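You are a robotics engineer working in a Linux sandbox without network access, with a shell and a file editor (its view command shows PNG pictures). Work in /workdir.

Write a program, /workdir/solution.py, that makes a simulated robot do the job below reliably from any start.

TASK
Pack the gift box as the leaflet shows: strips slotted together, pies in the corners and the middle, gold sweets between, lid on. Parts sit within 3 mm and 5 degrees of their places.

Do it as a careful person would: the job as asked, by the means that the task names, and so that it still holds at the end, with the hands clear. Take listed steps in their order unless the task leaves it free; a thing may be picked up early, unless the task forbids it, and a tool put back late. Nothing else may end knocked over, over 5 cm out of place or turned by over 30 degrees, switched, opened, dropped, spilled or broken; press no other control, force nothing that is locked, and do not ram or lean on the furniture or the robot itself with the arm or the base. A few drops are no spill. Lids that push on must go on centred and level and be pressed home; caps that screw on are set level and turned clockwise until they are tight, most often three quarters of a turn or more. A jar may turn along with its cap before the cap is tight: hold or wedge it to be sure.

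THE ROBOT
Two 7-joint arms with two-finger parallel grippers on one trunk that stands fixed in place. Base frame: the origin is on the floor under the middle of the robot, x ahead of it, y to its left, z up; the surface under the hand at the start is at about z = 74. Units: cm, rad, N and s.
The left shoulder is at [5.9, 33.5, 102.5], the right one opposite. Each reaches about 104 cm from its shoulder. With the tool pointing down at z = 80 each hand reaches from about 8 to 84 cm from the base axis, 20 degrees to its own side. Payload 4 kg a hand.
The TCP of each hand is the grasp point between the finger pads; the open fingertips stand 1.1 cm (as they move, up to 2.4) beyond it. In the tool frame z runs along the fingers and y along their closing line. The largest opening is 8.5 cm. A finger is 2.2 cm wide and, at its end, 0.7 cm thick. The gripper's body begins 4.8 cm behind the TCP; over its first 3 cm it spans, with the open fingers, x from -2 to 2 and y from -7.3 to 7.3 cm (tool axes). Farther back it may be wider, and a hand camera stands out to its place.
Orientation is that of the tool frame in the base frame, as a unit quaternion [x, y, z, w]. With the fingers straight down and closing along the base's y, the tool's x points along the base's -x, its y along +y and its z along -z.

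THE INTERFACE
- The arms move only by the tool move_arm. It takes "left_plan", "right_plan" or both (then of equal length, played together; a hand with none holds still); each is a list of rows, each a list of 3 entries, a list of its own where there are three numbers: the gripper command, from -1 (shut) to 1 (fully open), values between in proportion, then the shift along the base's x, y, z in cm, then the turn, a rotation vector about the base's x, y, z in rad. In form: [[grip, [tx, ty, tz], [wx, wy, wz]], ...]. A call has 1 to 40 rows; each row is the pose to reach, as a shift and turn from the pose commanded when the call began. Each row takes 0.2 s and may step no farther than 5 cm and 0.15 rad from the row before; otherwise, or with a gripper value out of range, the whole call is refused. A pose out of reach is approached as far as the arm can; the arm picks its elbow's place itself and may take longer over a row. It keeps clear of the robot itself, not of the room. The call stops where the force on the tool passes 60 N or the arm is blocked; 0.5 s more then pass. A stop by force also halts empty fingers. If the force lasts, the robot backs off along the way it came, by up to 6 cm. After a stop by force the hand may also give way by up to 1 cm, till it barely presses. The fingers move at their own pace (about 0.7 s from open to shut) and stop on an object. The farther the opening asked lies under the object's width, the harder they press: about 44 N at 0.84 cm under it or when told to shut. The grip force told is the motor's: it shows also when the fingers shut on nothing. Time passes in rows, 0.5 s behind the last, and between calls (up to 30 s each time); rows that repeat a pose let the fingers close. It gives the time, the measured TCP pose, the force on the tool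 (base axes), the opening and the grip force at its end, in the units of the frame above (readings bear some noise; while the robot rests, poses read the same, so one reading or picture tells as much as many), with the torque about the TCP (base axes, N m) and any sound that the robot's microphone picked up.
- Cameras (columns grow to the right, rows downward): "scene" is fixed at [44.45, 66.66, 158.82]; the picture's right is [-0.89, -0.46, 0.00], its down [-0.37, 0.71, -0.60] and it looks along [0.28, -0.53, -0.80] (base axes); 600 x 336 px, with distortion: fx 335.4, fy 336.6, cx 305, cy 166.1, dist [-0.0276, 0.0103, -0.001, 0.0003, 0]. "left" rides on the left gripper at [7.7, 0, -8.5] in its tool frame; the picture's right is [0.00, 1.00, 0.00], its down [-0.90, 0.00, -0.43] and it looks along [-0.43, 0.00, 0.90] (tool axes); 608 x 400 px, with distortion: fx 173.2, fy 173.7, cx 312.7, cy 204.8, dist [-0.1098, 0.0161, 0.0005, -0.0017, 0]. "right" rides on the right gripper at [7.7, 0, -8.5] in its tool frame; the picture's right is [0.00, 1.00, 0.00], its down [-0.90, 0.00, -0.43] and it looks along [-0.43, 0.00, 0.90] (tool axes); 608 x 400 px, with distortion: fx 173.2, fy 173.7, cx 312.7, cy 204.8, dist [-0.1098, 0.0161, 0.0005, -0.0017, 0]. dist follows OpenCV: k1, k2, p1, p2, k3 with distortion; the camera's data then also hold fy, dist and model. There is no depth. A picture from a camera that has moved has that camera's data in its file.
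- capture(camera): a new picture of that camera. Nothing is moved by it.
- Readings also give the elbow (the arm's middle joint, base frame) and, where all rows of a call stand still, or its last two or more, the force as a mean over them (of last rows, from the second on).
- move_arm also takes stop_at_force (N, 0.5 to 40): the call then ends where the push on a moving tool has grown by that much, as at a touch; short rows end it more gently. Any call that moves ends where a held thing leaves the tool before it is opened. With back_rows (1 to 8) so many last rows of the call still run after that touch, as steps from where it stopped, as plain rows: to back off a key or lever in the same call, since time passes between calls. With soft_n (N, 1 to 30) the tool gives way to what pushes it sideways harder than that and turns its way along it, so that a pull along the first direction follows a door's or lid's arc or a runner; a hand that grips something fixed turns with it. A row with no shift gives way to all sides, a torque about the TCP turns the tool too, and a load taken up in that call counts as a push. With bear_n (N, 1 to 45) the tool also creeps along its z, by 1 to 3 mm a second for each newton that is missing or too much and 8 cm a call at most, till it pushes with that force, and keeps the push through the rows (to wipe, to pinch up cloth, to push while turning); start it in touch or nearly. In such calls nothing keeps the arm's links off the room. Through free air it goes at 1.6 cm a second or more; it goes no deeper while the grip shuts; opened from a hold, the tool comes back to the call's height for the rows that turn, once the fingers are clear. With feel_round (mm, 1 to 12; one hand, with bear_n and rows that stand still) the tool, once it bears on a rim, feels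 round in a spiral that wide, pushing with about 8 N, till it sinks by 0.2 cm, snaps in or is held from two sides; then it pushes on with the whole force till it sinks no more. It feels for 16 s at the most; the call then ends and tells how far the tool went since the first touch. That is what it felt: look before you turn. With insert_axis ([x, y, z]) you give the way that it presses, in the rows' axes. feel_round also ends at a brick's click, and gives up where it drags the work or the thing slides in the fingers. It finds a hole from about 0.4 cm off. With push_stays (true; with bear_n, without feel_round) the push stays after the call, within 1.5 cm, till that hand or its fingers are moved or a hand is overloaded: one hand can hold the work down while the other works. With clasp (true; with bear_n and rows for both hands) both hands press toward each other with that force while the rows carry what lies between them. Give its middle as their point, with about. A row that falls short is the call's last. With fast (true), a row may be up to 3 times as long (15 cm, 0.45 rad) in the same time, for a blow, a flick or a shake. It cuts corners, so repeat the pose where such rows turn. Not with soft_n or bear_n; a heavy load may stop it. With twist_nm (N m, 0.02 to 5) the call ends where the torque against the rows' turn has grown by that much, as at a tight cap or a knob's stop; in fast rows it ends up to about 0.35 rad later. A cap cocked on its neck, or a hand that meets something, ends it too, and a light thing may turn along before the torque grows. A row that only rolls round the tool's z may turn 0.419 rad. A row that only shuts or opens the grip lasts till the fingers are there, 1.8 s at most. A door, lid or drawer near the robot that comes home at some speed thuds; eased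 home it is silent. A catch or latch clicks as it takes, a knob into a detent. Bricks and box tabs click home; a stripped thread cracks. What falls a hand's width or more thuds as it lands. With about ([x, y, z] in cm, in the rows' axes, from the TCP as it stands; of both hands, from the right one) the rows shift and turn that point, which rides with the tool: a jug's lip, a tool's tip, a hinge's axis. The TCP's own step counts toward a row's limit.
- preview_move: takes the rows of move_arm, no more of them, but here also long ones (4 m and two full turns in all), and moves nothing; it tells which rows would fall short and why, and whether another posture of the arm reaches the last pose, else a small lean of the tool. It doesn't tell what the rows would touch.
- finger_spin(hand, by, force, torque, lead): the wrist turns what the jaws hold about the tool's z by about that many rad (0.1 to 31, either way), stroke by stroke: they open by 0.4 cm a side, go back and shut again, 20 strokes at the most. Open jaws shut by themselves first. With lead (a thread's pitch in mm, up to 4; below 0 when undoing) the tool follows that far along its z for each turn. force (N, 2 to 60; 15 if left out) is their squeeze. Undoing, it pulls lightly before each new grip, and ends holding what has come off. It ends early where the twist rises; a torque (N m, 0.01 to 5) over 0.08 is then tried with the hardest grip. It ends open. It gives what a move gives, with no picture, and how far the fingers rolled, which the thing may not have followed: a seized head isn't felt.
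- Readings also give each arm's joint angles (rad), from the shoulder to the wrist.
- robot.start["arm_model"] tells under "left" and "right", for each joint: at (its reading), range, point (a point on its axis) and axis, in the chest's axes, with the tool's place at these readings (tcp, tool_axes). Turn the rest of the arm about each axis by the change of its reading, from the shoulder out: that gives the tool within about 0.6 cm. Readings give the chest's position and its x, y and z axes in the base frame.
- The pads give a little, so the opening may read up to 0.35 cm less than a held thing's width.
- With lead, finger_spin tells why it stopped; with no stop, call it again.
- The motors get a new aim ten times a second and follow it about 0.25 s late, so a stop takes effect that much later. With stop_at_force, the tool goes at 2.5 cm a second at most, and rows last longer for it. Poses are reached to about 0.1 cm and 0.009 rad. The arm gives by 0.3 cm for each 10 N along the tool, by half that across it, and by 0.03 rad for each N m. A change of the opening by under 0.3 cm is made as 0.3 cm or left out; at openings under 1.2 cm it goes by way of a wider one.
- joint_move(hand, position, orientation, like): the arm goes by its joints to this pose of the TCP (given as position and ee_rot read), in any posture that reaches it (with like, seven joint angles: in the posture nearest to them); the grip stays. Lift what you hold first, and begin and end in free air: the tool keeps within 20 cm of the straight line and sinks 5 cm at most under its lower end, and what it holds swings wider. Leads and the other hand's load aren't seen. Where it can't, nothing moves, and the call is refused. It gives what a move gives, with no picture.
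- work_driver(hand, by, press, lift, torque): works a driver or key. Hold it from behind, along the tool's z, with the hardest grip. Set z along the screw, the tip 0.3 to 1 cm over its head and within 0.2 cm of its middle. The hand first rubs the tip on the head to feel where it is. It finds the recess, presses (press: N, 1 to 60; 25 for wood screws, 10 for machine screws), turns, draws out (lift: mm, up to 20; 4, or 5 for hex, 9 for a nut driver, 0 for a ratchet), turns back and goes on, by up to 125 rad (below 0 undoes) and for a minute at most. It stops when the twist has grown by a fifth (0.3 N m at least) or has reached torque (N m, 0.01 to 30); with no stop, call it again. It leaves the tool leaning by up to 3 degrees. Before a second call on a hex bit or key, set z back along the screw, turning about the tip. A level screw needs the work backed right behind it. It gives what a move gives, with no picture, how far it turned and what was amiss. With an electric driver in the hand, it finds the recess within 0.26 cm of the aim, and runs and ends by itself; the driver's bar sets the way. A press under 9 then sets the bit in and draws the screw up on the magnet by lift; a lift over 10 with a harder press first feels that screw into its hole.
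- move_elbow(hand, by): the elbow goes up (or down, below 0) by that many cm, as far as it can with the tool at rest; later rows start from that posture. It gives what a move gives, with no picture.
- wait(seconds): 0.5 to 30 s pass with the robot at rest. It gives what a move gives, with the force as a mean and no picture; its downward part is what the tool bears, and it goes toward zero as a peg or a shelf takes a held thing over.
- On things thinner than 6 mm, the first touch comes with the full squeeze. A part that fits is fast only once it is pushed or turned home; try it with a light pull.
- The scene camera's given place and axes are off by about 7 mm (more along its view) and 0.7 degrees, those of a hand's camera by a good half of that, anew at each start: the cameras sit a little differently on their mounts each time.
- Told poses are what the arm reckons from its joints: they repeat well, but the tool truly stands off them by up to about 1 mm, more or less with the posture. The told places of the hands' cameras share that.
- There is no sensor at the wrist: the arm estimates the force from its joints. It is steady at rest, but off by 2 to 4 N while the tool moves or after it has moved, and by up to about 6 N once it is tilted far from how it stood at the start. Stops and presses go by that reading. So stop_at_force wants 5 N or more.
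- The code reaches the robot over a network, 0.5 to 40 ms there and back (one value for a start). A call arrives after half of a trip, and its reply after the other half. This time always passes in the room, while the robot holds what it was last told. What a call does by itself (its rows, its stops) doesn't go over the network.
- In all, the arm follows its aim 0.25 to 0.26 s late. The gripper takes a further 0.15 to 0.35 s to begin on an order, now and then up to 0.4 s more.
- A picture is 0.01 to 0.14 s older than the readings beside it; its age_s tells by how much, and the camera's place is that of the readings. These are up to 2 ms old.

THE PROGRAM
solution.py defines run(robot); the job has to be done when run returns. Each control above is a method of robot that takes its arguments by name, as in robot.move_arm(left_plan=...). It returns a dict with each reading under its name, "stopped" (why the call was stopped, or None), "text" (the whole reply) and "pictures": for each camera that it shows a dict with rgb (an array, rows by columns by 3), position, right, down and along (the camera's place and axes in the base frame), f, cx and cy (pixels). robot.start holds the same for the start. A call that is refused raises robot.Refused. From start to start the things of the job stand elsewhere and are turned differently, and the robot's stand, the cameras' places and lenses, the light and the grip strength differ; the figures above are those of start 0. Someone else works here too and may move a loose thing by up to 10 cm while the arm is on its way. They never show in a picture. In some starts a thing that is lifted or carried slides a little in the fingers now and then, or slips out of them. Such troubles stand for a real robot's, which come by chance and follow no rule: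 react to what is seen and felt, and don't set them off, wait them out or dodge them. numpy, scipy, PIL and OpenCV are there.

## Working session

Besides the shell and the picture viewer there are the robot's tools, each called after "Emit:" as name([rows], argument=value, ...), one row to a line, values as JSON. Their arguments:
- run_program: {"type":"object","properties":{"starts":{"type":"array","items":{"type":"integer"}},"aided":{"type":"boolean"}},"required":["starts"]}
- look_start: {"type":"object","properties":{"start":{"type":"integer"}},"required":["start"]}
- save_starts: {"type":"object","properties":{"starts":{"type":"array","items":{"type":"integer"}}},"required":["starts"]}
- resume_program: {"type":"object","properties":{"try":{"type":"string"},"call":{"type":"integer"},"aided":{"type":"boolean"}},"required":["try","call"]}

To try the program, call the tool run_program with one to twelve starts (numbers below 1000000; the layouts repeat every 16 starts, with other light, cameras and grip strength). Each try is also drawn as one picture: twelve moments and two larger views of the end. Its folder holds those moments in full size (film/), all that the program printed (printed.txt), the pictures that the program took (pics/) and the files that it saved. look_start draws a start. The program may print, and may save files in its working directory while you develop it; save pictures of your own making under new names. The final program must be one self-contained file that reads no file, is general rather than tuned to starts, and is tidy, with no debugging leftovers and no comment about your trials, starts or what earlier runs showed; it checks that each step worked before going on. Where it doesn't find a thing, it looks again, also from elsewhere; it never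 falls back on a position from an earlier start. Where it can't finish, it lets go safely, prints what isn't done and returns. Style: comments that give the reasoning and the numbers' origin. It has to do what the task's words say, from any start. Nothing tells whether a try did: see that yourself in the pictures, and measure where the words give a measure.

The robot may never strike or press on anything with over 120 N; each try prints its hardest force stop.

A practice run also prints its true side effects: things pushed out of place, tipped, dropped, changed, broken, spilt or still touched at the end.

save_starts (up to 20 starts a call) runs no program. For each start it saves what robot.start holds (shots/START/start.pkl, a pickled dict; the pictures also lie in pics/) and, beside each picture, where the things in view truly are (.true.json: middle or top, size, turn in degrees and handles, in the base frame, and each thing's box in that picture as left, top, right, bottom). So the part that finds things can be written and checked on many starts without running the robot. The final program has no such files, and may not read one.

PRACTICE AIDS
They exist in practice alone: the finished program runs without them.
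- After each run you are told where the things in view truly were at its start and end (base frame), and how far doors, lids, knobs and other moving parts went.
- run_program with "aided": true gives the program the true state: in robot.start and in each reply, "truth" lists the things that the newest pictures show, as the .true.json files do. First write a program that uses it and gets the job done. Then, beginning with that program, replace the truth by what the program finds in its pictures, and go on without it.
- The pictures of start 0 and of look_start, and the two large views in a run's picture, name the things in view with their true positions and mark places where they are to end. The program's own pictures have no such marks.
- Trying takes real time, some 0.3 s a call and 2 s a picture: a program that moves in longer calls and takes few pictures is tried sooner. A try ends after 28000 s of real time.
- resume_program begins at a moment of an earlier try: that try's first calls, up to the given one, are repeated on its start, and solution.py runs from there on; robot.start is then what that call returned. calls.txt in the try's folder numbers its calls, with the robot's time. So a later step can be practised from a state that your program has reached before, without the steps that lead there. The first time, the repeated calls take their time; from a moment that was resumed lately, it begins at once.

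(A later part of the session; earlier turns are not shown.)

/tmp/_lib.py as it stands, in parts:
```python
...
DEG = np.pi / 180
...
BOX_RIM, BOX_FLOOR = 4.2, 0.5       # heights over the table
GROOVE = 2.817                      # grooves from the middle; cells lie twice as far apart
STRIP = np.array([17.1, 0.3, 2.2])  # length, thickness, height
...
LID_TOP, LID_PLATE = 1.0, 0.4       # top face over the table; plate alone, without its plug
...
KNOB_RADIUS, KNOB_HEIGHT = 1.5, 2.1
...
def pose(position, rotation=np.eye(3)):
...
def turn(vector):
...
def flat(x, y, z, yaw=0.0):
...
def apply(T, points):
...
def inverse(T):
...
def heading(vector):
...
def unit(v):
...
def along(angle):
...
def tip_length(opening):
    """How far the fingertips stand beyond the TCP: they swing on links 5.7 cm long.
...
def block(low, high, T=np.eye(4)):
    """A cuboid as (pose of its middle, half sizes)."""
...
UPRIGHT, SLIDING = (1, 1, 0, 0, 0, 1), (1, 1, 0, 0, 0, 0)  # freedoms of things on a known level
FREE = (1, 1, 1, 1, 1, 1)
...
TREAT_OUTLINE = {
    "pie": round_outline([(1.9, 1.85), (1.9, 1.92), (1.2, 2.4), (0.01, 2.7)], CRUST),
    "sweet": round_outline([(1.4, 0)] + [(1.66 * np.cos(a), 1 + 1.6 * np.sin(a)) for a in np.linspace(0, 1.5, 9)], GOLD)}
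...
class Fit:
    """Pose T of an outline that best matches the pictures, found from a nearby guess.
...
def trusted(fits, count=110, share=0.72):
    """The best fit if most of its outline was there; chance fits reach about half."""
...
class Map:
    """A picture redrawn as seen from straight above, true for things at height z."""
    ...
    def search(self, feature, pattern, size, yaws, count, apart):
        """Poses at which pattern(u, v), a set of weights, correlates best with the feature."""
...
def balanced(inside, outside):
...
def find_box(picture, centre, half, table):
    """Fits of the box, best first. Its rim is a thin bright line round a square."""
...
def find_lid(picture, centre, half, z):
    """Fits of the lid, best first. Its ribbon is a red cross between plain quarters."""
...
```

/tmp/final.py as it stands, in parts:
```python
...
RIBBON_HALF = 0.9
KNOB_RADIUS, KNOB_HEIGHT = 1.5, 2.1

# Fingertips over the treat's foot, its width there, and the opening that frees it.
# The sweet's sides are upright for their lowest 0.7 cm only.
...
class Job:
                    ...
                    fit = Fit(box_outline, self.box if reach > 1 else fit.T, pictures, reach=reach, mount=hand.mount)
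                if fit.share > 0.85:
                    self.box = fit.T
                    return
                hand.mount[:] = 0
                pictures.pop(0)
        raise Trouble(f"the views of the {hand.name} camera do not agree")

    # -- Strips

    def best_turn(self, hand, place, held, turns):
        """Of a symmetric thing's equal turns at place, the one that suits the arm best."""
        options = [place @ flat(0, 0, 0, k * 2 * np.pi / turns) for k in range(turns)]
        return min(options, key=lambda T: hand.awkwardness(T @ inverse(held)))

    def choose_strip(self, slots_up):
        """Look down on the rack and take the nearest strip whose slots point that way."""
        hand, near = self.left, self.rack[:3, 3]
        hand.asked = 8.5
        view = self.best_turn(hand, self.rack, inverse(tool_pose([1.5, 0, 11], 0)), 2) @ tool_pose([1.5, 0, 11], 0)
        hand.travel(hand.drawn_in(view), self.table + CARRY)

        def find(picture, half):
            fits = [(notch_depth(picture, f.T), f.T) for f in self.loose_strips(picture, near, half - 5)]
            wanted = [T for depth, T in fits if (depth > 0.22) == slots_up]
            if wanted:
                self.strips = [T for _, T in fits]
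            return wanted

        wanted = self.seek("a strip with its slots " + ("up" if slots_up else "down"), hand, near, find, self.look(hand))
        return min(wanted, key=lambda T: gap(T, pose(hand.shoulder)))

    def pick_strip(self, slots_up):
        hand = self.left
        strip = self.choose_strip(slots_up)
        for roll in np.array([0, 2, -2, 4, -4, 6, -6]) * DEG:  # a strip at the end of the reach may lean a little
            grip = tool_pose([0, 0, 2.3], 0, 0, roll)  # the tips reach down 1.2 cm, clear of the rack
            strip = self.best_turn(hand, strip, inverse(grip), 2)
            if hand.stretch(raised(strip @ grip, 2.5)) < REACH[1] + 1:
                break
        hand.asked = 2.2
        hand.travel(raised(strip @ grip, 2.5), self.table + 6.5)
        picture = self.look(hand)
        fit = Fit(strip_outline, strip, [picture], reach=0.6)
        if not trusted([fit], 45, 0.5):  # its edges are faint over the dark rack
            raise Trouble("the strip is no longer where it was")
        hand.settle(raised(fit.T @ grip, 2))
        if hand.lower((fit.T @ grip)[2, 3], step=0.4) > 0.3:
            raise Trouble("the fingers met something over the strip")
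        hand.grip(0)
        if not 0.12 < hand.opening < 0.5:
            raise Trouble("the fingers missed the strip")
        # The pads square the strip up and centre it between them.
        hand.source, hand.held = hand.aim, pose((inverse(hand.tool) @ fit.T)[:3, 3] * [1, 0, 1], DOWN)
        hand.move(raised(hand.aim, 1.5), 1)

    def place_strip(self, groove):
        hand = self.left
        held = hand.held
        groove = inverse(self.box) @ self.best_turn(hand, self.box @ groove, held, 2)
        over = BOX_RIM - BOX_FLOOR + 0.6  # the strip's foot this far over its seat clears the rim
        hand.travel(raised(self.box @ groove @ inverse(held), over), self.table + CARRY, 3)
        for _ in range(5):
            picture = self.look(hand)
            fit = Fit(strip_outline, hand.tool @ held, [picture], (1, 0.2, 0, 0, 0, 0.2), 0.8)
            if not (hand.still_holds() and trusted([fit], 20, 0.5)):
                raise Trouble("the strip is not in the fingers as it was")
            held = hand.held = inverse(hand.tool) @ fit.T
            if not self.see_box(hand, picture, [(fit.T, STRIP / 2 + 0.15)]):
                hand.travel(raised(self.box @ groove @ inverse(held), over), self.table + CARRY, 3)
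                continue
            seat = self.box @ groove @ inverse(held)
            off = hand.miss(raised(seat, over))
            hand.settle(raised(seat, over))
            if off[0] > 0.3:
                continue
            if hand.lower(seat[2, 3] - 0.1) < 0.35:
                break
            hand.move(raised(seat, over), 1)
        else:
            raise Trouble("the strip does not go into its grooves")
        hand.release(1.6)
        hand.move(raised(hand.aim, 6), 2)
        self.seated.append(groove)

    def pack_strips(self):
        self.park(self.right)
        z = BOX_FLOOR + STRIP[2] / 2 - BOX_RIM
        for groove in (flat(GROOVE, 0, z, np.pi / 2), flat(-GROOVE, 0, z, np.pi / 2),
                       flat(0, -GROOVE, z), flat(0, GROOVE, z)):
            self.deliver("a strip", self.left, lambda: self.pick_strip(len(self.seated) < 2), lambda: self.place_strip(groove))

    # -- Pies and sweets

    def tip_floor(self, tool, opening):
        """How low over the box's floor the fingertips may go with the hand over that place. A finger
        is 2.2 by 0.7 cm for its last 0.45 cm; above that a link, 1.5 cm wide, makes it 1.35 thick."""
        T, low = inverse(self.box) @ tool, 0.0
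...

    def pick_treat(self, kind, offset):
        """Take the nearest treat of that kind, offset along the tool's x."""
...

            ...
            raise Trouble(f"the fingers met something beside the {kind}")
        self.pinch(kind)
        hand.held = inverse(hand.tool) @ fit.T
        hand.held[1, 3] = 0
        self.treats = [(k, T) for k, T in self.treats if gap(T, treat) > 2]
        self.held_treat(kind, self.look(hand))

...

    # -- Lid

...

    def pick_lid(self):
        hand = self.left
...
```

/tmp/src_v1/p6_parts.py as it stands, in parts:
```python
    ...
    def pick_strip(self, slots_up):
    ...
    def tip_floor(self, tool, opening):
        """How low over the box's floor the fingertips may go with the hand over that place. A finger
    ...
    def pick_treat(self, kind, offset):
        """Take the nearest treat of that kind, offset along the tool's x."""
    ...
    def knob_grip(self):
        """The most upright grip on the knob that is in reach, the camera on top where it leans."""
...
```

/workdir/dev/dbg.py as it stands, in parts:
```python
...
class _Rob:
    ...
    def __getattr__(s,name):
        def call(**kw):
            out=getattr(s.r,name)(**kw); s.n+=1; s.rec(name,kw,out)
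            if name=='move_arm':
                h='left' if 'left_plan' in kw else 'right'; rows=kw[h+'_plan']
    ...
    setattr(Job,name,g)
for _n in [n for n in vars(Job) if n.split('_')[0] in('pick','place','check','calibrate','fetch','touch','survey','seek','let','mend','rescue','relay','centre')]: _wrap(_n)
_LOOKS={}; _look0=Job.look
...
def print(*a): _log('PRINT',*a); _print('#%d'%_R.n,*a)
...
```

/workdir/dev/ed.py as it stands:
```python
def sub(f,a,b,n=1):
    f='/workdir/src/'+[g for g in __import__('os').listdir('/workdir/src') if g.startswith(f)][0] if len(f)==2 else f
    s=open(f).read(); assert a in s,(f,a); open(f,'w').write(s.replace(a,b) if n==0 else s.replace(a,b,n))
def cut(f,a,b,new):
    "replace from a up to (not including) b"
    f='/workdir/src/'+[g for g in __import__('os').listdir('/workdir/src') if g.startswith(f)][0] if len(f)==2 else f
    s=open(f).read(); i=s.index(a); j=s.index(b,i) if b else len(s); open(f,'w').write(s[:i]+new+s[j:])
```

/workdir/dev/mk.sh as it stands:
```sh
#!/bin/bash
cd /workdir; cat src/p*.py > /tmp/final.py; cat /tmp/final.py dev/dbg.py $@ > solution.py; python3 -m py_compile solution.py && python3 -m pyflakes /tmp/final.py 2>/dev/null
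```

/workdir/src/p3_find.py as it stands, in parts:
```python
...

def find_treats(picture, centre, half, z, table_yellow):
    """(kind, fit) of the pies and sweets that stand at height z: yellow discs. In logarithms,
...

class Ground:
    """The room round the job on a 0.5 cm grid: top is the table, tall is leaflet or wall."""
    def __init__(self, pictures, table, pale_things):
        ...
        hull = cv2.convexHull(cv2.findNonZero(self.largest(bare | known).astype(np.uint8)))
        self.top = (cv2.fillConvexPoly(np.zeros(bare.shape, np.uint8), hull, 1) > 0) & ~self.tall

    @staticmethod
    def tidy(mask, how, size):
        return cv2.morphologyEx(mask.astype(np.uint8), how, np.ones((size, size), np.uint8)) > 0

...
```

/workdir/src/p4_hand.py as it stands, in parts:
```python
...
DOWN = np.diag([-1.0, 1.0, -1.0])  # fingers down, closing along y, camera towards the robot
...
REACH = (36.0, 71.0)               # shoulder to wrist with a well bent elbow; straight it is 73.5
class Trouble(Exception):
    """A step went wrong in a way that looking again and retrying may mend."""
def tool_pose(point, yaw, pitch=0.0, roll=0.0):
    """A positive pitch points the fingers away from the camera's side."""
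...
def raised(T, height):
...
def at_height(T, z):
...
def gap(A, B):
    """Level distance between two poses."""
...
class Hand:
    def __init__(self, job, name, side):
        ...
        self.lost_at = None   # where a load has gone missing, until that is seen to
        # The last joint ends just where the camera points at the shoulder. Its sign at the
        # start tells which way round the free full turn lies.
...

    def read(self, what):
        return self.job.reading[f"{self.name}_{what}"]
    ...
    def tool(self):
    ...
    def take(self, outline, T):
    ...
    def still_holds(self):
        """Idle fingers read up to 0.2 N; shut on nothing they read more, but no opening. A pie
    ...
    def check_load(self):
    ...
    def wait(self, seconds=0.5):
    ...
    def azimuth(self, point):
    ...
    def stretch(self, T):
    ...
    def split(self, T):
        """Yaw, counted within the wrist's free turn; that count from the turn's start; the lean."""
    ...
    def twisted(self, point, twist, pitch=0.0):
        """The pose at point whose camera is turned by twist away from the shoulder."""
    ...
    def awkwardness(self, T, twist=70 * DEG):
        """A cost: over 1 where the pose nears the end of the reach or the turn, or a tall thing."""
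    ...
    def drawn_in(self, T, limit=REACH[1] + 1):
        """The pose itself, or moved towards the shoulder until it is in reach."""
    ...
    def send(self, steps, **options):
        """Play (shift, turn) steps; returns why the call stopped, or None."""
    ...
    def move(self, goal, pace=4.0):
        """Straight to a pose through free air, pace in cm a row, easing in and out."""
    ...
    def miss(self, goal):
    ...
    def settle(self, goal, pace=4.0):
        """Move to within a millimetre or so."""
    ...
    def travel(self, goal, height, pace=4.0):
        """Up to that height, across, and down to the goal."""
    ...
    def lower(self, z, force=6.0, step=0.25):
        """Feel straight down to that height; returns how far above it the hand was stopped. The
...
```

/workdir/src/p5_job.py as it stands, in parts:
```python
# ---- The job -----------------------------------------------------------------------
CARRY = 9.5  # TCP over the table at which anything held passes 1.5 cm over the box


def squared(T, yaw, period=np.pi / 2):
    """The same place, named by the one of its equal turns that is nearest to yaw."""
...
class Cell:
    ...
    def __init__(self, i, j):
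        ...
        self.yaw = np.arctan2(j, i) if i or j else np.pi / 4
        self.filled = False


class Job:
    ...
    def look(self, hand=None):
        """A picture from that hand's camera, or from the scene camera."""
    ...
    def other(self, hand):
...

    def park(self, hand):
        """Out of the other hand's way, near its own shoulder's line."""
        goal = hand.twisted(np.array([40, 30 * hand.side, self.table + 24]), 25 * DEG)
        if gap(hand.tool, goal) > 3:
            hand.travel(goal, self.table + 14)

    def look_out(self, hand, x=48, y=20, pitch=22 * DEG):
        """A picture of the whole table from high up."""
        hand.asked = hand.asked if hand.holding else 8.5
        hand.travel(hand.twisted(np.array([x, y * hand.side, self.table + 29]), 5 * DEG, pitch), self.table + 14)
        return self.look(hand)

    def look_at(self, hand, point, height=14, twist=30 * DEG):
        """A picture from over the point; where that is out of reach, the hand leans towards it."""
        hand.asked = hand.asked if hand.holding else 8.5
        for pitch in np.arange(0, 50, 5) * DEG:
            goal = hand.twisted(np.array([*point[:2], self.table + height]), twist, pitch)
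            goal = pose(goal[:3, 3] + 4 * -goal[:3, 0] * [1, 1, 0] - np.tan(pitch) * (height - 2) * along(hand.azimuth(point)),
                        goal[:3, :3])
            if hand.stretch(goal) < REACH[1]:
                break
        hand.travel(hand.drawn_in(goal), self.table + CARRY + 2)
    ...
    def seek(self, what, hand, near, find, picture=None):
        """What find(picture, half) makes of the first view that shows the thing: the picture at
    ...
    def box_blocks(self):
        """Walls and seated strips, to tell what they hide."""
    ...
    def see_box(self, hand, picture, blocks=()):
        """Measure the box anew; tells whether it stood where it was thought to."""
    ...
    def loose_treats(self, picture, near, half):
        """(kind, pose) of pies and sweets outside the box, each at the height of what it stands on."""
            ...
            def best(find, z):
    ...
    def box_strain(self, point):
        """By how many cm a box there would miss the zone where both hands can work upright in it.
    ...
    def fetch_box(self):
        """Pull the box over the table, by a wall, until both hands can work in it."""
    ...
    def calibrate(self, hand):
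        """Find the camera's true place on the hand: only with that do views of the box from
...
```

View /tmp/m.png

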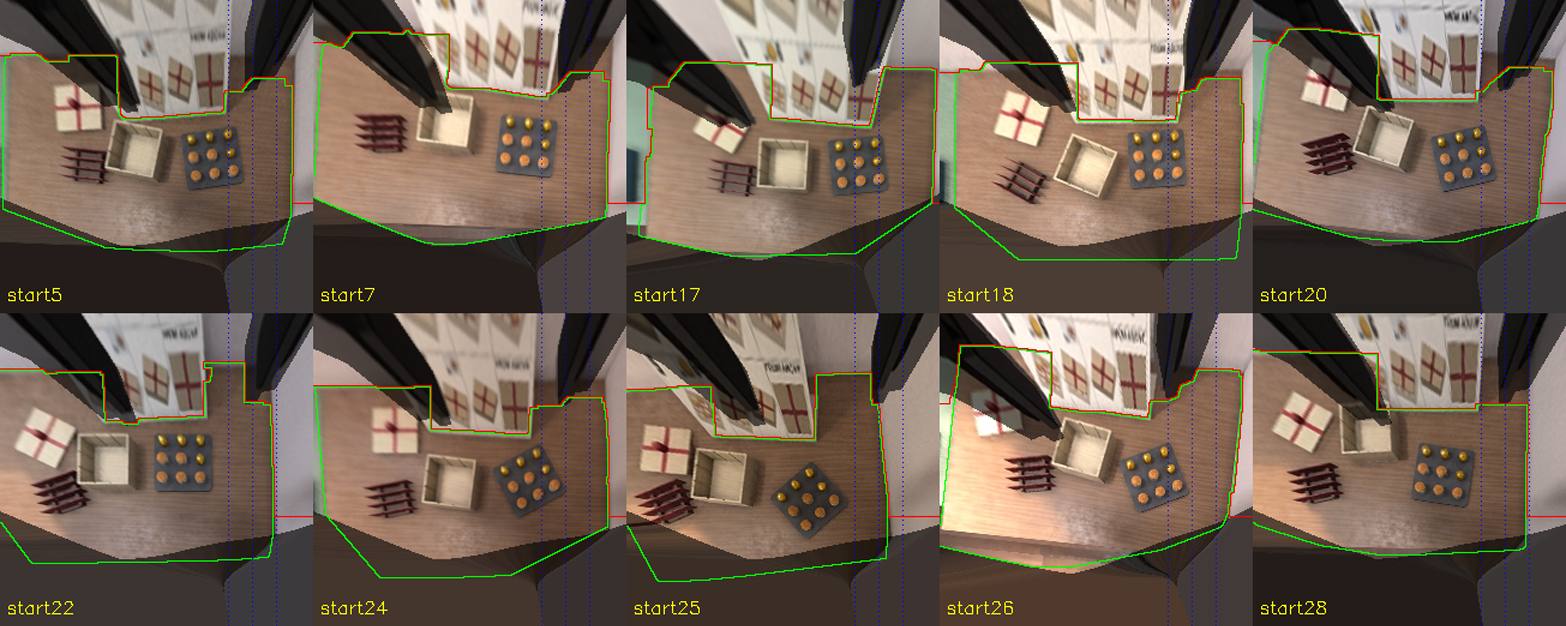

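```bash
cd /workdir && cat > /tmp/e.py <<'E'
exec(open('dev/ed.py').read())
cut('p0','# Fingertips over',None,'''TREAT_HEIGHT = {"pie": 2.7, "sweet": 2.6}

# Fingertips over the treat's foot, its width there, and the opening that frees it.
# The sweet's sides are upright for their lowest 0.7 cm only.
TREAT_GRIP = {"pie": (1.1, 3.93, 4.05), "sweet": (0.2, 3.48, 3.8)}
''')
sub('p0','KNOB_RADIUS, KNOB_HEIGHT = 1.5, 2.1\n\n','KNOB_RADIUS, KNOB_HEIGHT = 1.5, 2.1\n')
cut('p3','def find_treats(','class Ground','''def treat_kind(picture, foot, table_yellow):
    """What stands at that point, by its colour, or None. In logarithms, crust is some 0.4
    yellower than the table and foil more than 0.8."""
    m = Map(picture, foot, 1.0, foot[2] + 1.9, 0.2)
    if m.valid.mean() < 0.4:
        return None
    excess = np.percentile(m.yellow[m.valid], 60) - table_yellow
    return "sweet" if excess > 0.72 else "pie" if excess > 0.15 else None


def find_treats(picture, centre, half, z, table_yellow):
    """(kind, fit) of the pies and sweets that stand at height z: yellow discs."""
    m = Map(picture, centre, half, z + 1.6, 0.2)
    guesses = m.search(np.clip((m.yellow - table_yellow - 0.1) / 0.15, 0, 1) * m.valid,
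                       lambda u, v: balanced(np.hypot(u, v) < 1.6, abs(np.hypot(u, v) - 2.9) < 0.4),
                       3.4, [0], 14, 3)
    found = []
    for guess in guesses:
        foot = flat(*guess[:2, 3], z)
        kind = treat_kind(picture, foot[:3, 3], table_yellow)
        fit = kind and trusted([Fit(TREAT_OUTLINE[kind], foot, [picture], SLIDING, 0.7)], 25, 0.6)
        if fit:
            found.append((kind, fit))
    return found


''')
sub('p3','''& ~self.tall

    @staticmethod
    def tidy''','''& ~self.tall
        self.right_edge = self.points[self.top & (np.abs(self.points[..., 0] - 48) < 1)][:, 1].min()

    @staticmethod
    def tidy''')
cut('p4','        # The last joint ends','    def read(','''        self.way = self.free_way()

    def free_way(self):
        """The last joint ends about where the camera points at the shoulder. Its sign near
        there tells which way round the free full turn lies."""
        return self.side * np.sign(self.read("joint angles")[6])

''')
sub('p5','CARRY = 9.5  # TCP over the table at which anything held passes 1.5 cm over the box\n','''CARRY = 9.5                       # TCP over the table at which anything held passes over the box
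OVER = BOX_RIM - BOX_FLOOR + 1.0  # a part this far over its seat clears the rim, even if it slides a little
''')
sub('p5','        self.filled = False\n','        self.filled = self.centred = False\n')
cut('p5','    def park(self','    def look_out','''    def park(self, hand):
        """Out of the other hand's way and off the wall; the camera stands out by 11 cm."""
        y = max(hand.side * max(25, hand.side * self.box[1, 3] + 32), self.ground.right_edge + 16)
        goal = hand.twisted(np.array([40, y, self.table + 24]), 25 * DEG)
        if gap(hand.tool, goal) > 3:
            hand.travel(goal, self.table + 14)

    def tuck_elbow(self):
        """The table has a wall on its right, and the arms do not keep clear of the room by
        themselves. With the third joint positive the right elbow leans inwards, and stays so."""
        hand = self.right
        self.look_out(self.left)
        if hand.read("joint angles")[2] < 0:
            point = np.array([48, -20, self.table + 29])
            goal = tool_pose(point, hand.azimuth(point) + 20 * DEG)
            self.reading = self.robot.joint_move(hand=hand.name, position=point.tolist(),
                                                 orientation=Rotation.from_matrix(goal[:3, :3]).as_quat().tolist(),
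                                                 like=[0.9, 0.4, 1.0, 1.6, -0.4, 1.2, -2.4])
            hand.aim, hand.way = hand.tool, hand.free_way()

''')
sub('p5','        self.look_out(self.left)\n        if hand.read("joint angles")[2] < 0:\n','        if hand.read("joint angles")[2] < 0:\n            self.look_out(self.left)\n')

cut('p6','    # -- Strips','    def choose_strip','''    # -- Carrying

    def best_turn(self, hand, place, held, turns):
        """Of a symmetric thing's equal turns at place, the one that suits the arm best."""
        options = [place @ flat(0, 0, 0, k * 2 * np.pi / turns) for k in range(turns)]
        return min(options, key=lambda T: hand.awkwardness(T @ inverse(held)))

    def bring_over(self, hand, place, low, high):
        """Carry the load, which spans low to high, over its place in the box, following the box
        if that has been moved. Returns the picture in which the box was measured."""
        for _ in range(4):
            goal = raised(self.box @ place @ inverse(hand.held), OVER)
            hand.travel(goal, goal[2, 3], 3)
            picture = self.look(hand)
            hand.check_load()
            if self.see_box(hand, picture, [block(low, high, hand.tool @ hand.held)]):
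                return picture
            if self.box_strain(self.box[:3, 3]) > 2:
                self.fetch_box()
                self.park(self.other(hand))
        raise Trouble("the box does not stay in one place")

    # -- Strips

''')
cut('p6','        # The pads square','    # -- Pies and sweets','''        # The pads square the strip up and centre it between them.
        hand.take(strip_outline, hand.tool @ pose((inverse(hand.tool) @ fit.T)[:3, 3] * [1, 0, 1], DOWN))
        hand.move(raised(hand.aim, 1.5), 1)

    def place_strip(self, hand, groove):
        """Lower the strip into its grooves; returns how far above its seat the hand was stopped."""
        groove = inverse(self.box) @ self.best_turn(hand, self.box @ groove, hand.held, 2)
        for _ in range(4):
            picture = self.bring_over(hand, groove, -STRIP / 2 - 0.15, STRIP / 2 + 0.15)
            fit = Fit(strip_outline, hand.tool @ hand.held, [picture], (1, 0.2, 0, 0, 0, 0.2), 0.8)
            if trusted([fit], 20, 0.5):
                hand.held = inverse(hand.tool) @ fit.T
            seat = self.box @ groove @ inverse(hand.held)
            if hand.miss(raised(seat, OVER))[0] > 0.3:
                continue  # measure again from right above
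            hand.settle(raised(seat, OVER))
            short = hand.lower(seat[2, 3] - 0.1)
            if short < 0.9:  # a strip that misses the slots of the others stops 1.1 cm high
                hand.release(1.6)
                hand.lost_at = self.box @ groove
                hand.move(raised(hand.aim, 6), 2)
                return short
            hand.move(raised(seat, OVER), 1)
        raise Trouble("the strip does not go into its grooves")

    def press_strip(self, groove):
        """Shut fingers across a strip's top edge push it home, and their height tells that it is."""
        hand = self.left
        across = tool_pose(Z * (STRIP[2] / 2 + tip_length(0)), np.pi / 2)
        top = self.best_turn(hand, self.box @ groove, inverse(across), 2) @ across
        hand.asked = 0
        hand.travel(raised(top, 2.5), self.table + CARRY)
        error = hand.lower(top[2, 3] - 0.6) - 0.6
        hand.move(raised(hand.aim, 6), 2)
        if abs(error) > 0.25:
            raise Trouble("the strip does not sit in its grooves")

    def strip_in(self, groove):
        """Whether a strip is seen in those grooves."""
        picture = self.look_at(self.left, self.box[:3, 3], 11, 70 * DEG)
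        self.see_box(self.left, picture)
        fit = Fit(strip_outline, self.box @ groove, [picture], (0, 0.05, 0.5, 0, 0.5, 0), 0.5, self.box_blocks())
        return bool(trusted([fit], 35, 0.6))

    def pack_strip(self, groove):
        hand = self.left
        self.park(self.right)
        if hand.lost_at is not None and self.strip_in(groove):
            self.press_strip(groove)
        else:
            if not hand.holding:
                self.pick_strip(len(self.seated) < 2)
                hand.lost_at = None
            # Stopped high, the strip has either slid in the fingers or not gone home.
            if self.place_strip(hand, groove) > 0.3:
                self.press_strip(groove)
        hand.lost_at = None
        self.seated.append(groove)

''')
cut('p6','    def pick_treat(','    # -- Lid','''    def pick_treat(self, kind, offset, yaw):
        """Take a treat of that kind, offset along the tool's x and at about that yaw. The one
        nearest to the box goes first, so that none is carried over the others."""
        hand = self.right
        tips, width, _ = TREAT_GRIP[kind]
        near = min((T for k, T in self.treats if k == kind), key=lambda T: gap(T, self.box), default=self.slate)

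        def find(picture, half):
            found = self.loose_treats(picture, near[:3, 3], half - 5)
            if any(k == kind for k, _ in found):
                self.treats = found
                return [T for k, T in found if k == kind]

        treat = min(self.seek("a " + kind, hand, near[:3, 3], find), key=lambda T: gap(T, near))
        others = [T[:3, 3] for _, T in self.treats if T is not treat]
        wanted = hand.way * (yaw - hand.azimuth(treat[:3, 3]))

        def cost(T):
            fingers = apply(T, [[x, y, 0] for x in (-0.7, 0.7) for y in (-3.1, 3.1)])
            room = min((np.linalg.norm((fingers - p)[:, :2], axis=1).min() for p in others), default=9)
            return hand.awkwardness(raised(T, 3.5), wanted) + 3 * max(0, 3.0 - room) + 2 * abs(T[2, 0])

        options = []
        for twist, pitch in itertools.product(np.arange(10, 290, 10) * DEG, np.arange(-27, 28, 3) * DEG):
            T = hand.twisted(treat[:3, 3] + max(tips, 0.15 + 1.1 * abs(np.sin(pitch))) * Z, twist, pitch)
            options.append(T @ pose([-offset, 0, -tip_length(width)]))
        grip = min(options, key=cost)
        treat = flat(*treat[:3, 3], hand.split(grip)[0])
        grip = inverse(treat) @ grip
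        hand.asked = 4.9
        hand.travel(raised(treat @ grip, 3), self.table + 8)
        fit = Fit(TREAT_OUTLINE[kind], treat, [self.look(hand)], SLIDING, 0.7)
        if not trusted([fit], 20):
            raise Trouble(f"the {kind} is no longer where it was")
        hand.settle(raised(fit.T @ grip, 2.6))
        if hand.lower((fit.T @ grip)[2, 3], force=5, step=0.4) > 0.3:
            raise Trouble(f"the fingers met something beside the {kind}")
        self.treats = [(k, T) for k, T in self.treats if gap(T, treat) > 2]
        self.pinch(kind, hand.tool @ pose(-(inverse(hand.tool) @ fit.T)[1, 3] * Y) @ inverse(hand.tool) @ fit.T)

    def pinch(self, kind, T):
        """Close on a treat with about the 7 N from which soft food keeps a dent. A pie is first
        just touched; it then gives way and feels far less, and a newton holds it."""
        hand = self.right
        _, width, free = TREAT_GRIP[kind]
        for more in (0, 0.05, 0.1):
            for under in ((0.05, 0.25) if kind == "pie" else (max(7 / self.firmness, 0.17),)):
                hand.grip(width - under - more)
            forces = []
            for _ in range(3):  # the fingers may still be on their way at first
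                hand.wait()
                forces.append(hand.read("grasp_force"))
            if np.mean(forces) > 0.3:
                return hand.take(TREAT_OUTLINE[kind], T)
            hand.release(free + 0.25)
        raise Trouble(f"the fingers missed the {kind}")

    def place_treat(self, cell, place):
        hand = self.right
        release = TREAT_GRIP[cell.kind][2]
        self.bring_over(hand, place, [-2, -2, 0], [2, 2, 2.7])
        seat = self.box @ place @ inverse(hand.held)
        tips = apply(seat, Z * tip_length(release))[2] - self.table - BOX_FLOOR
        goal = raised(seat, max(0.05, self.tip_floor(seat, release) - tips))
        hand.settle(raised(seat, OVER))
        if hand.lower(goal[2, 3] + 0.5, force=5, step=0.4) > 0.2:
            raise Trouble(f"the {cell.kind} met something over its cell")
        hand.move(goal)
        hand.release(release)
        cell.filled = True
        hand.move(raised(hand.aim, 4), 1.5)

    def treat_in(self, cell, picture):
        """The fit of the treat that stands in a cell, if it is of the right kind."""
        fit = Fit(TREAT_OUTLINE[cell.kind], self.box @ pose(cell.middle), [picture], SLIDING, 0.9, self.box_blocks())
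        if treat_kind(picture, fit.T[:3, 3], self.yellow[picture.camera]) == cell.kind:
            return trusted([fit], 15, 0.5)

    def centre_treat(self, cell):
        """Look from straight above, and slide the treat to its cell's middle with a fingertip on its top."""
        hand = self.right
        for _ in range(5):
            point = apply(self.box, cell.middle)
            view = tool_pose([*point[:2], self.table + 9], hand.split(hand.tool)[0]) @ pose(-5 * X)
            hand.asked = 8.5
            hand.travel(hand.drawn_in(view), self.table + 8)
            picture = self.look(hand)
            if not self.see_box(hand, picture):
                continue
            fit = self.treat_in(cell, picture)
            if not fit:
                hand.lost_at = pose(point)
                raise Trouble(f"the {cell.kind} does not stand in its cell")
            shift = apply(self.box, cell.middle) - fit.T[:3, 3]
            if np.linalg.norm(shift) < 0.18:  # 3 mm are allowed, and the fit is good to half a millimetre
                cell.centred = True
                return
            # Pressing 0.15 cm deep takes under 4 N; the first 0.15 cm of the slide only bend the arm.
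            touch = tool_pose(Z * (TREAT_HEIGHT[cell.kind] + tip_length(0) - 0.15), 0)
            touch = self.best_turn(hand, fit.T, inverse(touch), 4) @ touch
            hand.asked = 0
            hand.move(raised(touch, 2.5))
            hand.settle(raised(touch, 0.8))
            hand.move(touch, 0.3)
            hand.move(pose(shift + 0.15 * unit(shift)) @ touch, 0.1)
            hand.move(raised(hand.aim, 2.5), 1)
        raise Trouble(f"the {cell.kind} does not come to the middle of its cell")

    def take_stock(self):
        """Look into the box and note which cells hold their treats."""
        picture = self.look_at(self.right, self.box[:3, 3], 11, 70 * DEG)
        if not self.see_box(self.right, picture):
            raise Trouble("the box has been moved")
        for cell in self.cells:
            fit = self.treat_in(cell, picture)
            cell.filled = bool(fit)
            cell.centred = cell.centred and cell.filled and np.hypot(*fit.step[:2]) < 0.3

    def fill(self, cell):
        hand = self.right
        self.park(self.left)
        if hand.lost_at is not None:
            self.take_stock()
            hand.lost_at = None
        if not cell.filled:
            # In a corner the hand stands 0.6 cm nearer the box's middle than the pie, to clear the walls.
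            base, turns = flat(*cell.middle, cell.yaw), 2 if cell.middle[:2].any() else 4
            tools = [self.box @ base @ pose(-0.6 * X * cell.corner) @ tool_pose(4 * Z, k * 2 * np.pi / turns)
                     for k in range(turns)]
            k = min(range(turns), key=lambda k: hand.awkwardness(tools[k]))
            if not hand.holding:
                self.pick_treat(cell.kind, -0.6 * cell.corner * (1, -1)[k % 2], hand.split(tools[k])[0])
            self.place_treat(cell, base @ flat(0, 0, 0, k * 2 * np.pi / turns))
        self.centre_treat(cell)

    def pack_treats(self):
        for _ in range(3):
            for cell in self.cells:
                if not cell.centred:
                    self.attempt("a " + cell.kind, lambda: self.fill(cell), 8)
            self.attempt("the last look into the box", self.take_stock)
            if all(cell.centred for cell in self.cells):
                return
        raise Trouble("the treats do not stay in their places")

''')
cut('p6','    def pick_lid(',None,'''    def see_lid(self):
        """Measure the lid from two sides; after a fall it may lie on something, and aslant."""
        hand = self.left
        near = (self.lid if hand.lost_at is None else hand.lost_at)[:3, 3]

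        def find(picture, half):
            guesses = [f for z in (LID_TOP, 2.8, BOX_RIM + LID_PLATE) for f in find_lid(picture, near, half, self.table + z)[:2]]
            return trusted(sorted((Fit(lid_outline, f.T, [picture], (1, 1, 2, 2, 2, 1), 1.2) for f in guesses),
                                  key=lambda f: -f.count), 90)

        T = self.seek("the lid", hand, near, find).T
        views = [self.look_at(hand, T[:3, 3], 14, twist * DEG) for twist in (45, 135)]
        fit = trusted([Fit(lid_outline, T, views, (1, 1, 2, 2, 2, 1), 1.0)])
        if not fit:
            raise Trouble("the lid does not stay in one place")
        self.lid, hand.lost_at = fit.T, None

    def lid_sits(self):
        """Riding on one wall, the lid would stand 0.3 cm high in the middle and lean by 2 degrees."""
        T = inverse(self.box) @ self.lid
        return T[2, 3] < LID_PLATE + 0.2 and np.hypot(*T[:2, 2]) < 1 * DEG and np.hypot(*T[:2, 3]) < 0.5 < T[2, 3] + 0.5

    def pick_lid(self):
        hand = self.left
        hand.asked = 6.5
        grip = inverse(self.lid) @ self.knob_grip()
        hand.travel(hand.drawn_in(raised(self.lid @ grip, 4.5)), self.table + CARRY + 2)
        fit = trusted([Fit(lid_outline, self.lid, [self.look(hand)], reach=1.0)], 80)
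        if not fit:
            hand.lost_at = self.lid
            raise Trouble("the lid is no longer where it was")
        self.lid = fit.T
        hand.settle(raised(self.lid @ grip, 2.5))
        if hand.lower((self.lid @ grip)[2, 3], step=0.4) > 0.3:
            hand.lost_at = self.lid
            raise Trouble("the fingers met something over the knob")
        hand.grip(0)
        if abs(hand.opening - 2 * KNOB_RADIUS) > 0.4:
            hand.lost_at = self.lid
            raise Trouble("the fingers missed the knob")
        hand.take(lid_outline, self.lid)

    def post_watch(self):
        """The lid will hide the box from its own hand's camera, so the right one watches from
        27 cm to the side; its picture is widest along the fingers' closing line."""
        hand, options = self.right, []
        for angle, flip in itertools.product(np.array([-90, -120, -60]) * DEG, (1, -1)):
            yaw = angle + flip * np.pi / 2
            T = tool_pose(self.box[:3, 3] + 27 * along(angle) + 7 * along(yaw) + 15 * Z, yaw)
            options.append((hand.awkwardness(T) + abs(angle + np.pi / 2) + max(0, self.ground.right_edge + 12 - T[1, 3]), T))
        hand.asked = 0
        hand.travel(min(options, key=lambda o: o[0])[1], self.table + 14)
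        self.watched = self.watch_box(self.box)

    def watch_box(self, guess, blocks=()):
        """Where the right hand's camera sees the box."""
        picture = self.look(self.right)
        fits = [Fit(box_outline, guess, [picture], reach=0.4, blocks=blocks)]
        if not trusted(fits, 50):
            fits = [Fit(box_outline, at_height(f.T, guess[2, 3]), [picture], reach=0.8, blocks=blocks)
                    for f in find_box(picture, guess[:3, 3], 24, self.table)]
        fit = trusted(fits, 50)
        if not fit:
            raise Trouble("the box is not to be seen")
        return squared(fit.T, heading(guess[:3, 0]))

    def place_lid(self):
        hand = self.left
        # Of the lid's four turns, one that keeps a leaning wrist on its own side of the box.
        seats = [flat(0, 0, LID_PLATE, k * np.pi / 2) for k in range(4)]
        seat = min(seats, key=lambda T: hand.awkwardness(self.box @ T @ inverse(hand.held))
                   + max(0, (self.box @ T @ inverse(hand.held))[1, 2]))
        goal = raised(self.box @ seat @ inverse(hand.held), 5)
        hand.move(hand.drawn_in(at_height(hand.aim, max(goal[2, 3] - 2.5, hand.aim[2, 3] + 2)), 73), 2)
        # Straight back first: the leaflet stands beside the lid's way to the box.
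        hand.move(pose([min(hand.aim[0, 3], goal[0, 3] + 8), *hand.aim[1:3, 3]], hand.aim[:3, :3]), 3)
        hand.move(goal, 3)
        seen = self.watch_box(self.watched, [block([-9.2, -9.2, -1.2], [9.2, 9.2, 2], hand.tool @ hand.held)])
        if gap(seen, self.watched) > 0.15:
            self.box, self.watched = seen @ inverse(self.watched) @ self.box, seen
        for _ in range(2):
            fit = Fit(lid_outline, hand.tool @ hand.held, [self.look(hand)], FREE, 1.0)
            hand.check_load()
            if not trusted([fit], 60):
                raise Trouble("the lid is not in the fingers as it was")
            hand.held = inverse(hand.tool) @ fit.T
            goal = self.box @ seat @ inverse(hand.held)
            hand.settle(raised(goal, 1.2), 2)
        if hand.lower(goal[2, 3] - 0.15, force=8, step=0.2) > 0.5:  # the plug, 0.6 cm deep, rides on the rim
            hand.send([(np.zeros(3), np.zeros(3))] * 2, bear_n=6, feel_round=3, insert_axis=[0, 0, -1])
            hand.aim = hand.tool
        hand.release(5.5)
        self.lid = self.box @ seat
        hand.move(raised(hand.aim, 5), 2)

    def close_box(self):
        hand = self.left
        if hand.lost_at is not None:
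            self.see_lid()
        if not (hand.holding or self.lid_sits()):
            self.pick_lid()
        if hand.holding:
            self.place_lid()
            self.see_lid()
        if not self.lid_sits():
            raise Trouble("the lid does not sit in the box")

    # -- The whole

    def back_off(self, hand):
        """Straight up to a safe height, with the load if it is still there."""
        if hand.tool[2, 3] < self.table + CARRY:
            if not hand.still_holds():
                hand.release(min(max(hand.asked, hand.opening + 0.4), 8.5))
            hand.move(hand.drawn_in(at_height(hand.aim, self.table + CARRY), 73), 2)

    def attempt(self, what, step, tries=6):
        """Do a step; after a trouble, back off and do it again from what is then found."""
        for k in range(tries):
            try:
                for hand in self.hands * (k > 0):
                    self.back_off(hand)
                return step()
            except (Trouble, self.robot.Refused) as trouble:
                print(f"{what}: {trouble}")
        raise Trouble(f"gave up on {what}")

    def let_go(self):
        """Put back whatever is held, and lift both hands clear."""
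        for hand in self.hands:
            if hand.still_holds():
                hand.travel(raised(hand.source, 3), self.table + CARRY, 3)
                hand.lower(hand.source[2, 3], force=5)
                hand.release(min(hand.opening + 0.8, 8.5))
            self.back_off(hand)

    def do(self):
        self.attempt("the elbow", self.tuck_elbow, 2)
        self.attempt("the survey", self.survey, 2)
        self.attempt("the box", self.fetch_box)
        self.attempt("the table's height", self.touch_floor, 3)
        for hand in (self.right, self.left):
            self.attempt("a camera", lambda: self.calibrate(hand), 3)
        z = BOX_FLOOR + STRIP[2] / 2 - BOX_RIM
        for groove in (flat(GROOVE, 0, z, np.pi / 2), flat(-GROOVE, 0, z, np.pi / 2),
                       flat(0, -GROOVE, z), flat(0, GROOVE, z)):
            self.attempt("a strip", lambda: self.pack_strip(groove), 8)
        self.attempt("the box", self.fetch_box)
        self.pack_treats()
        self.attempt("the box", lambda: self.see_box(self.left, self.look_at(self.left, self.box[:3, 3], 11, 120 * DEG)) if not self.park(self.right) else 0)
        self.attempt("the box", self.post_watch)
        self.attempt("the lid", self.close_box, 8)
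        for hand in self.hands:
            self.attempt("the hands", lambda: self.park(hand))


def run(robot):
    job = Job(robot)
    try:
        job.do()
    except Trouble as trouble:
        print("not done:", trouble)
        job.attempt("letting go", job.let_go, 3)
''')
E
python3 /tmp/e.py && dev/mk.sh
```

```text
(no output)
```

```bash
cd /workdir && cat > /tmp/e.py <<'E'
exec(open('dev/ed.py').read())
cut('p5','        for pitch in np.arange(0, 50, 5) * DEG:\n            goal = hand.twisted(np.array([*point','            if hand.stretch(goal) < REACH[1]:','''        upright = hand.twisted(np.array([*point[:2], self.table + height]), twist) @ pose(-4 * X)
        outward = along(hand.azimuth(point))
        for lean in np.arange(0, 50, 5) * DEG:
            goal = pose(upright[:3, 3] - np.tan(lean) * (height - 2) * outward,
                        turn(np.cross(outward, Z) * lean) @ upright[:3, :3])
''')
sub('p6','''        self.pinch(kind, hand.tool @ pose(-(inverse(hand.tool) @ fit.T)[1, 3] * Y) @ inverse(hand.tool) @ fit.T)

    def pinch(self, kind, T):''','''        self.pinch(kind)
        hand.take(TREAT_OUTLINE[kind], fit.T)
        hand.held[1, 3] = 0  # the pads have centred it

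    def pinch(self, kind):''')
sub('p6','return hand.take(TREAT_OUTLINE[kind], T)','return')
sub('p6','return T[2, 3] < LID_PLATE + 0.2 and np.hypot(*T[:2, 2]) < 1 * DEG and np.hypot(*T[:2, 3]) < 0.5 < T[2, 3] + 0.5','return abs(T[2, 3] - LID_PLATE) < 0.2 and np.hypot(*T[:2, 2]) < 1 * DEG and gap(self.lid, self.box) < 2')
sub('p6','''self.table + 14)
        self.watched =''','''self.table + 14)
        if not self.see_box(self.left, self.look_at(self.left, self.box[:3, 3], 11, 120 * DEG)):
            raise Trouble("the box has been moved")
        self.watched =''')
cut('p6','        self.attempt("the box", lambda: self.see_box','        self.attempt("the box", self.post_watch)','')
sub('p6','''        hand, options = self.right, []
''','''        hand, options = self.right, []
        self.park(self.left)
''')
sub('dev/dbg.py',"('pick','place','check','calibrate','fetch','touch','survey','seek','let','mend','rescue','relay','centre')","('pick','place','calibrate','fetch','touch','survey','seek','let','mend','rescue','relay','centre','take','press','post','close','hand','right')")
sub('dev/dbg.py',"            if name=='move_arm':","            if 'leant' in out.get('text',''): print([l for l in out['text'].split('\\n') if 'leant' in l])\n            if name=='move_arm':")
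E
python3 /tmp/e.py && dev/mk.sh; python3 - <<'E'
import numpy as np
from scipy.spatial.transform import Rotation as R
o=np.array([1,0,0.]); print(R.from_rotvec(np.cross(o,[0,0,1])*.3).apply([0,0,-1]))
E
```

```text
[ 0.29552021  0.         -0.95533649]
```

Emit:
run_program(starts=[25,30,15], aided=true)

```text
start 25: the program ran to its end; ended at 501 s after 355 calls; force stops 0; side effects: none; picture: runs/026_start25/film.png
truly, at the start (base frame, cm): wooden gift box middle [59.1, 19.6, 76.1], turned -96.0 degrees; slotted card strip middle [45.5, 41.1, 75.7], turned -67.0 degrees; slotted card strip middle [48.8, 42.5, 75.7], turned -67.0 degrees; slotted card strip middle [52.1, 43.9, 75.7], turned -67.0 degrees; slotted card strip middle [55.4, 45.4, 75.7], turned -67.0 degrees; little pie middle [41.6, -10.9, 76.2], turned -48.0 degrees; foil wrapped sweet middle [56.6, -16.9, 76.1], turned -11.0 degrees; little pie middle [46.4, -16.3, 76.2], turned 26.0 degrees; foil wrapped sweet middle [52.4, -1.3, 76.1], turned 63.0 degrees; little pie middle [51.2, -21.7, 76.2], turned 100.0 degrees; foil wrapped sweet middle [57.2, -6.7, 76.1], turned 137.0 degrees; little pie middle [47.0, -6.1, 76.2], turned 174.0 degrees; foil wrapped sweet middle [61.9, -12.1, 76.1], turned -149.0 degrees; little pie middle [51.8, -11.5, 76.2], turned -112.0 degrees; gift box lid middle [71.5, 45.0, 75.5], turned -96.0 degrees; slate board middle [51.8, -11.5, 74.4], turned -48.0 degrees
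truly, at the end (base frame, cm): wooden gift box middle [42.3, 16.2, 76.1], turned -96.0 degrees; gift box lid middle [42.4, 16.2, 79.1], turned 84.0 degrees; strip rest middle [50.7, 43.3, 74.7], turned -65.0 degrees; slate board middle [51.8, -11.5, 74.4], turned -48.0 degrees
calls 355 real 801

start 30: the program ran to its end; ended at 486 s after 346 calls; force stops 0; side effects: none; picture: runs/026_start30/film.png
truly, at the start (base frame, cm): 
truly, at the end (base frame, cm): wooden gift box middle [55.9, 1.1, 76.1], turned -89.0 degrees; gift box lid middle [56.0, 1.1, 79.1], turned -179.0 degrees; strip rest middle [67.1, 31.8, 74.7], turned -59.0 degrees; slate board middle [68.4, -20.2, 74.4], turned -77.0 degrees
calls 346 real 754

start 15: the program ran to its end; ended at 488 s after 349 calls; force stops 0; side effects: none; picture: runs/026_start15/film.png
truly, at the start (base frame, cm): 
truly, at the end (base frame, cm): wooden gift box middle [49.3, 10.6, 76.1], turned -66.0 degrees; gift box lid middle [49.3, 10.7, 79.1], turned 114.0 degrees; strip rest middle [55.7, 38.6, 74.7], turned -73.0 degrees; slate board middle [58.4, -11.8, 74.4], turned -70.0 degrees
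calls 349 real 772
```

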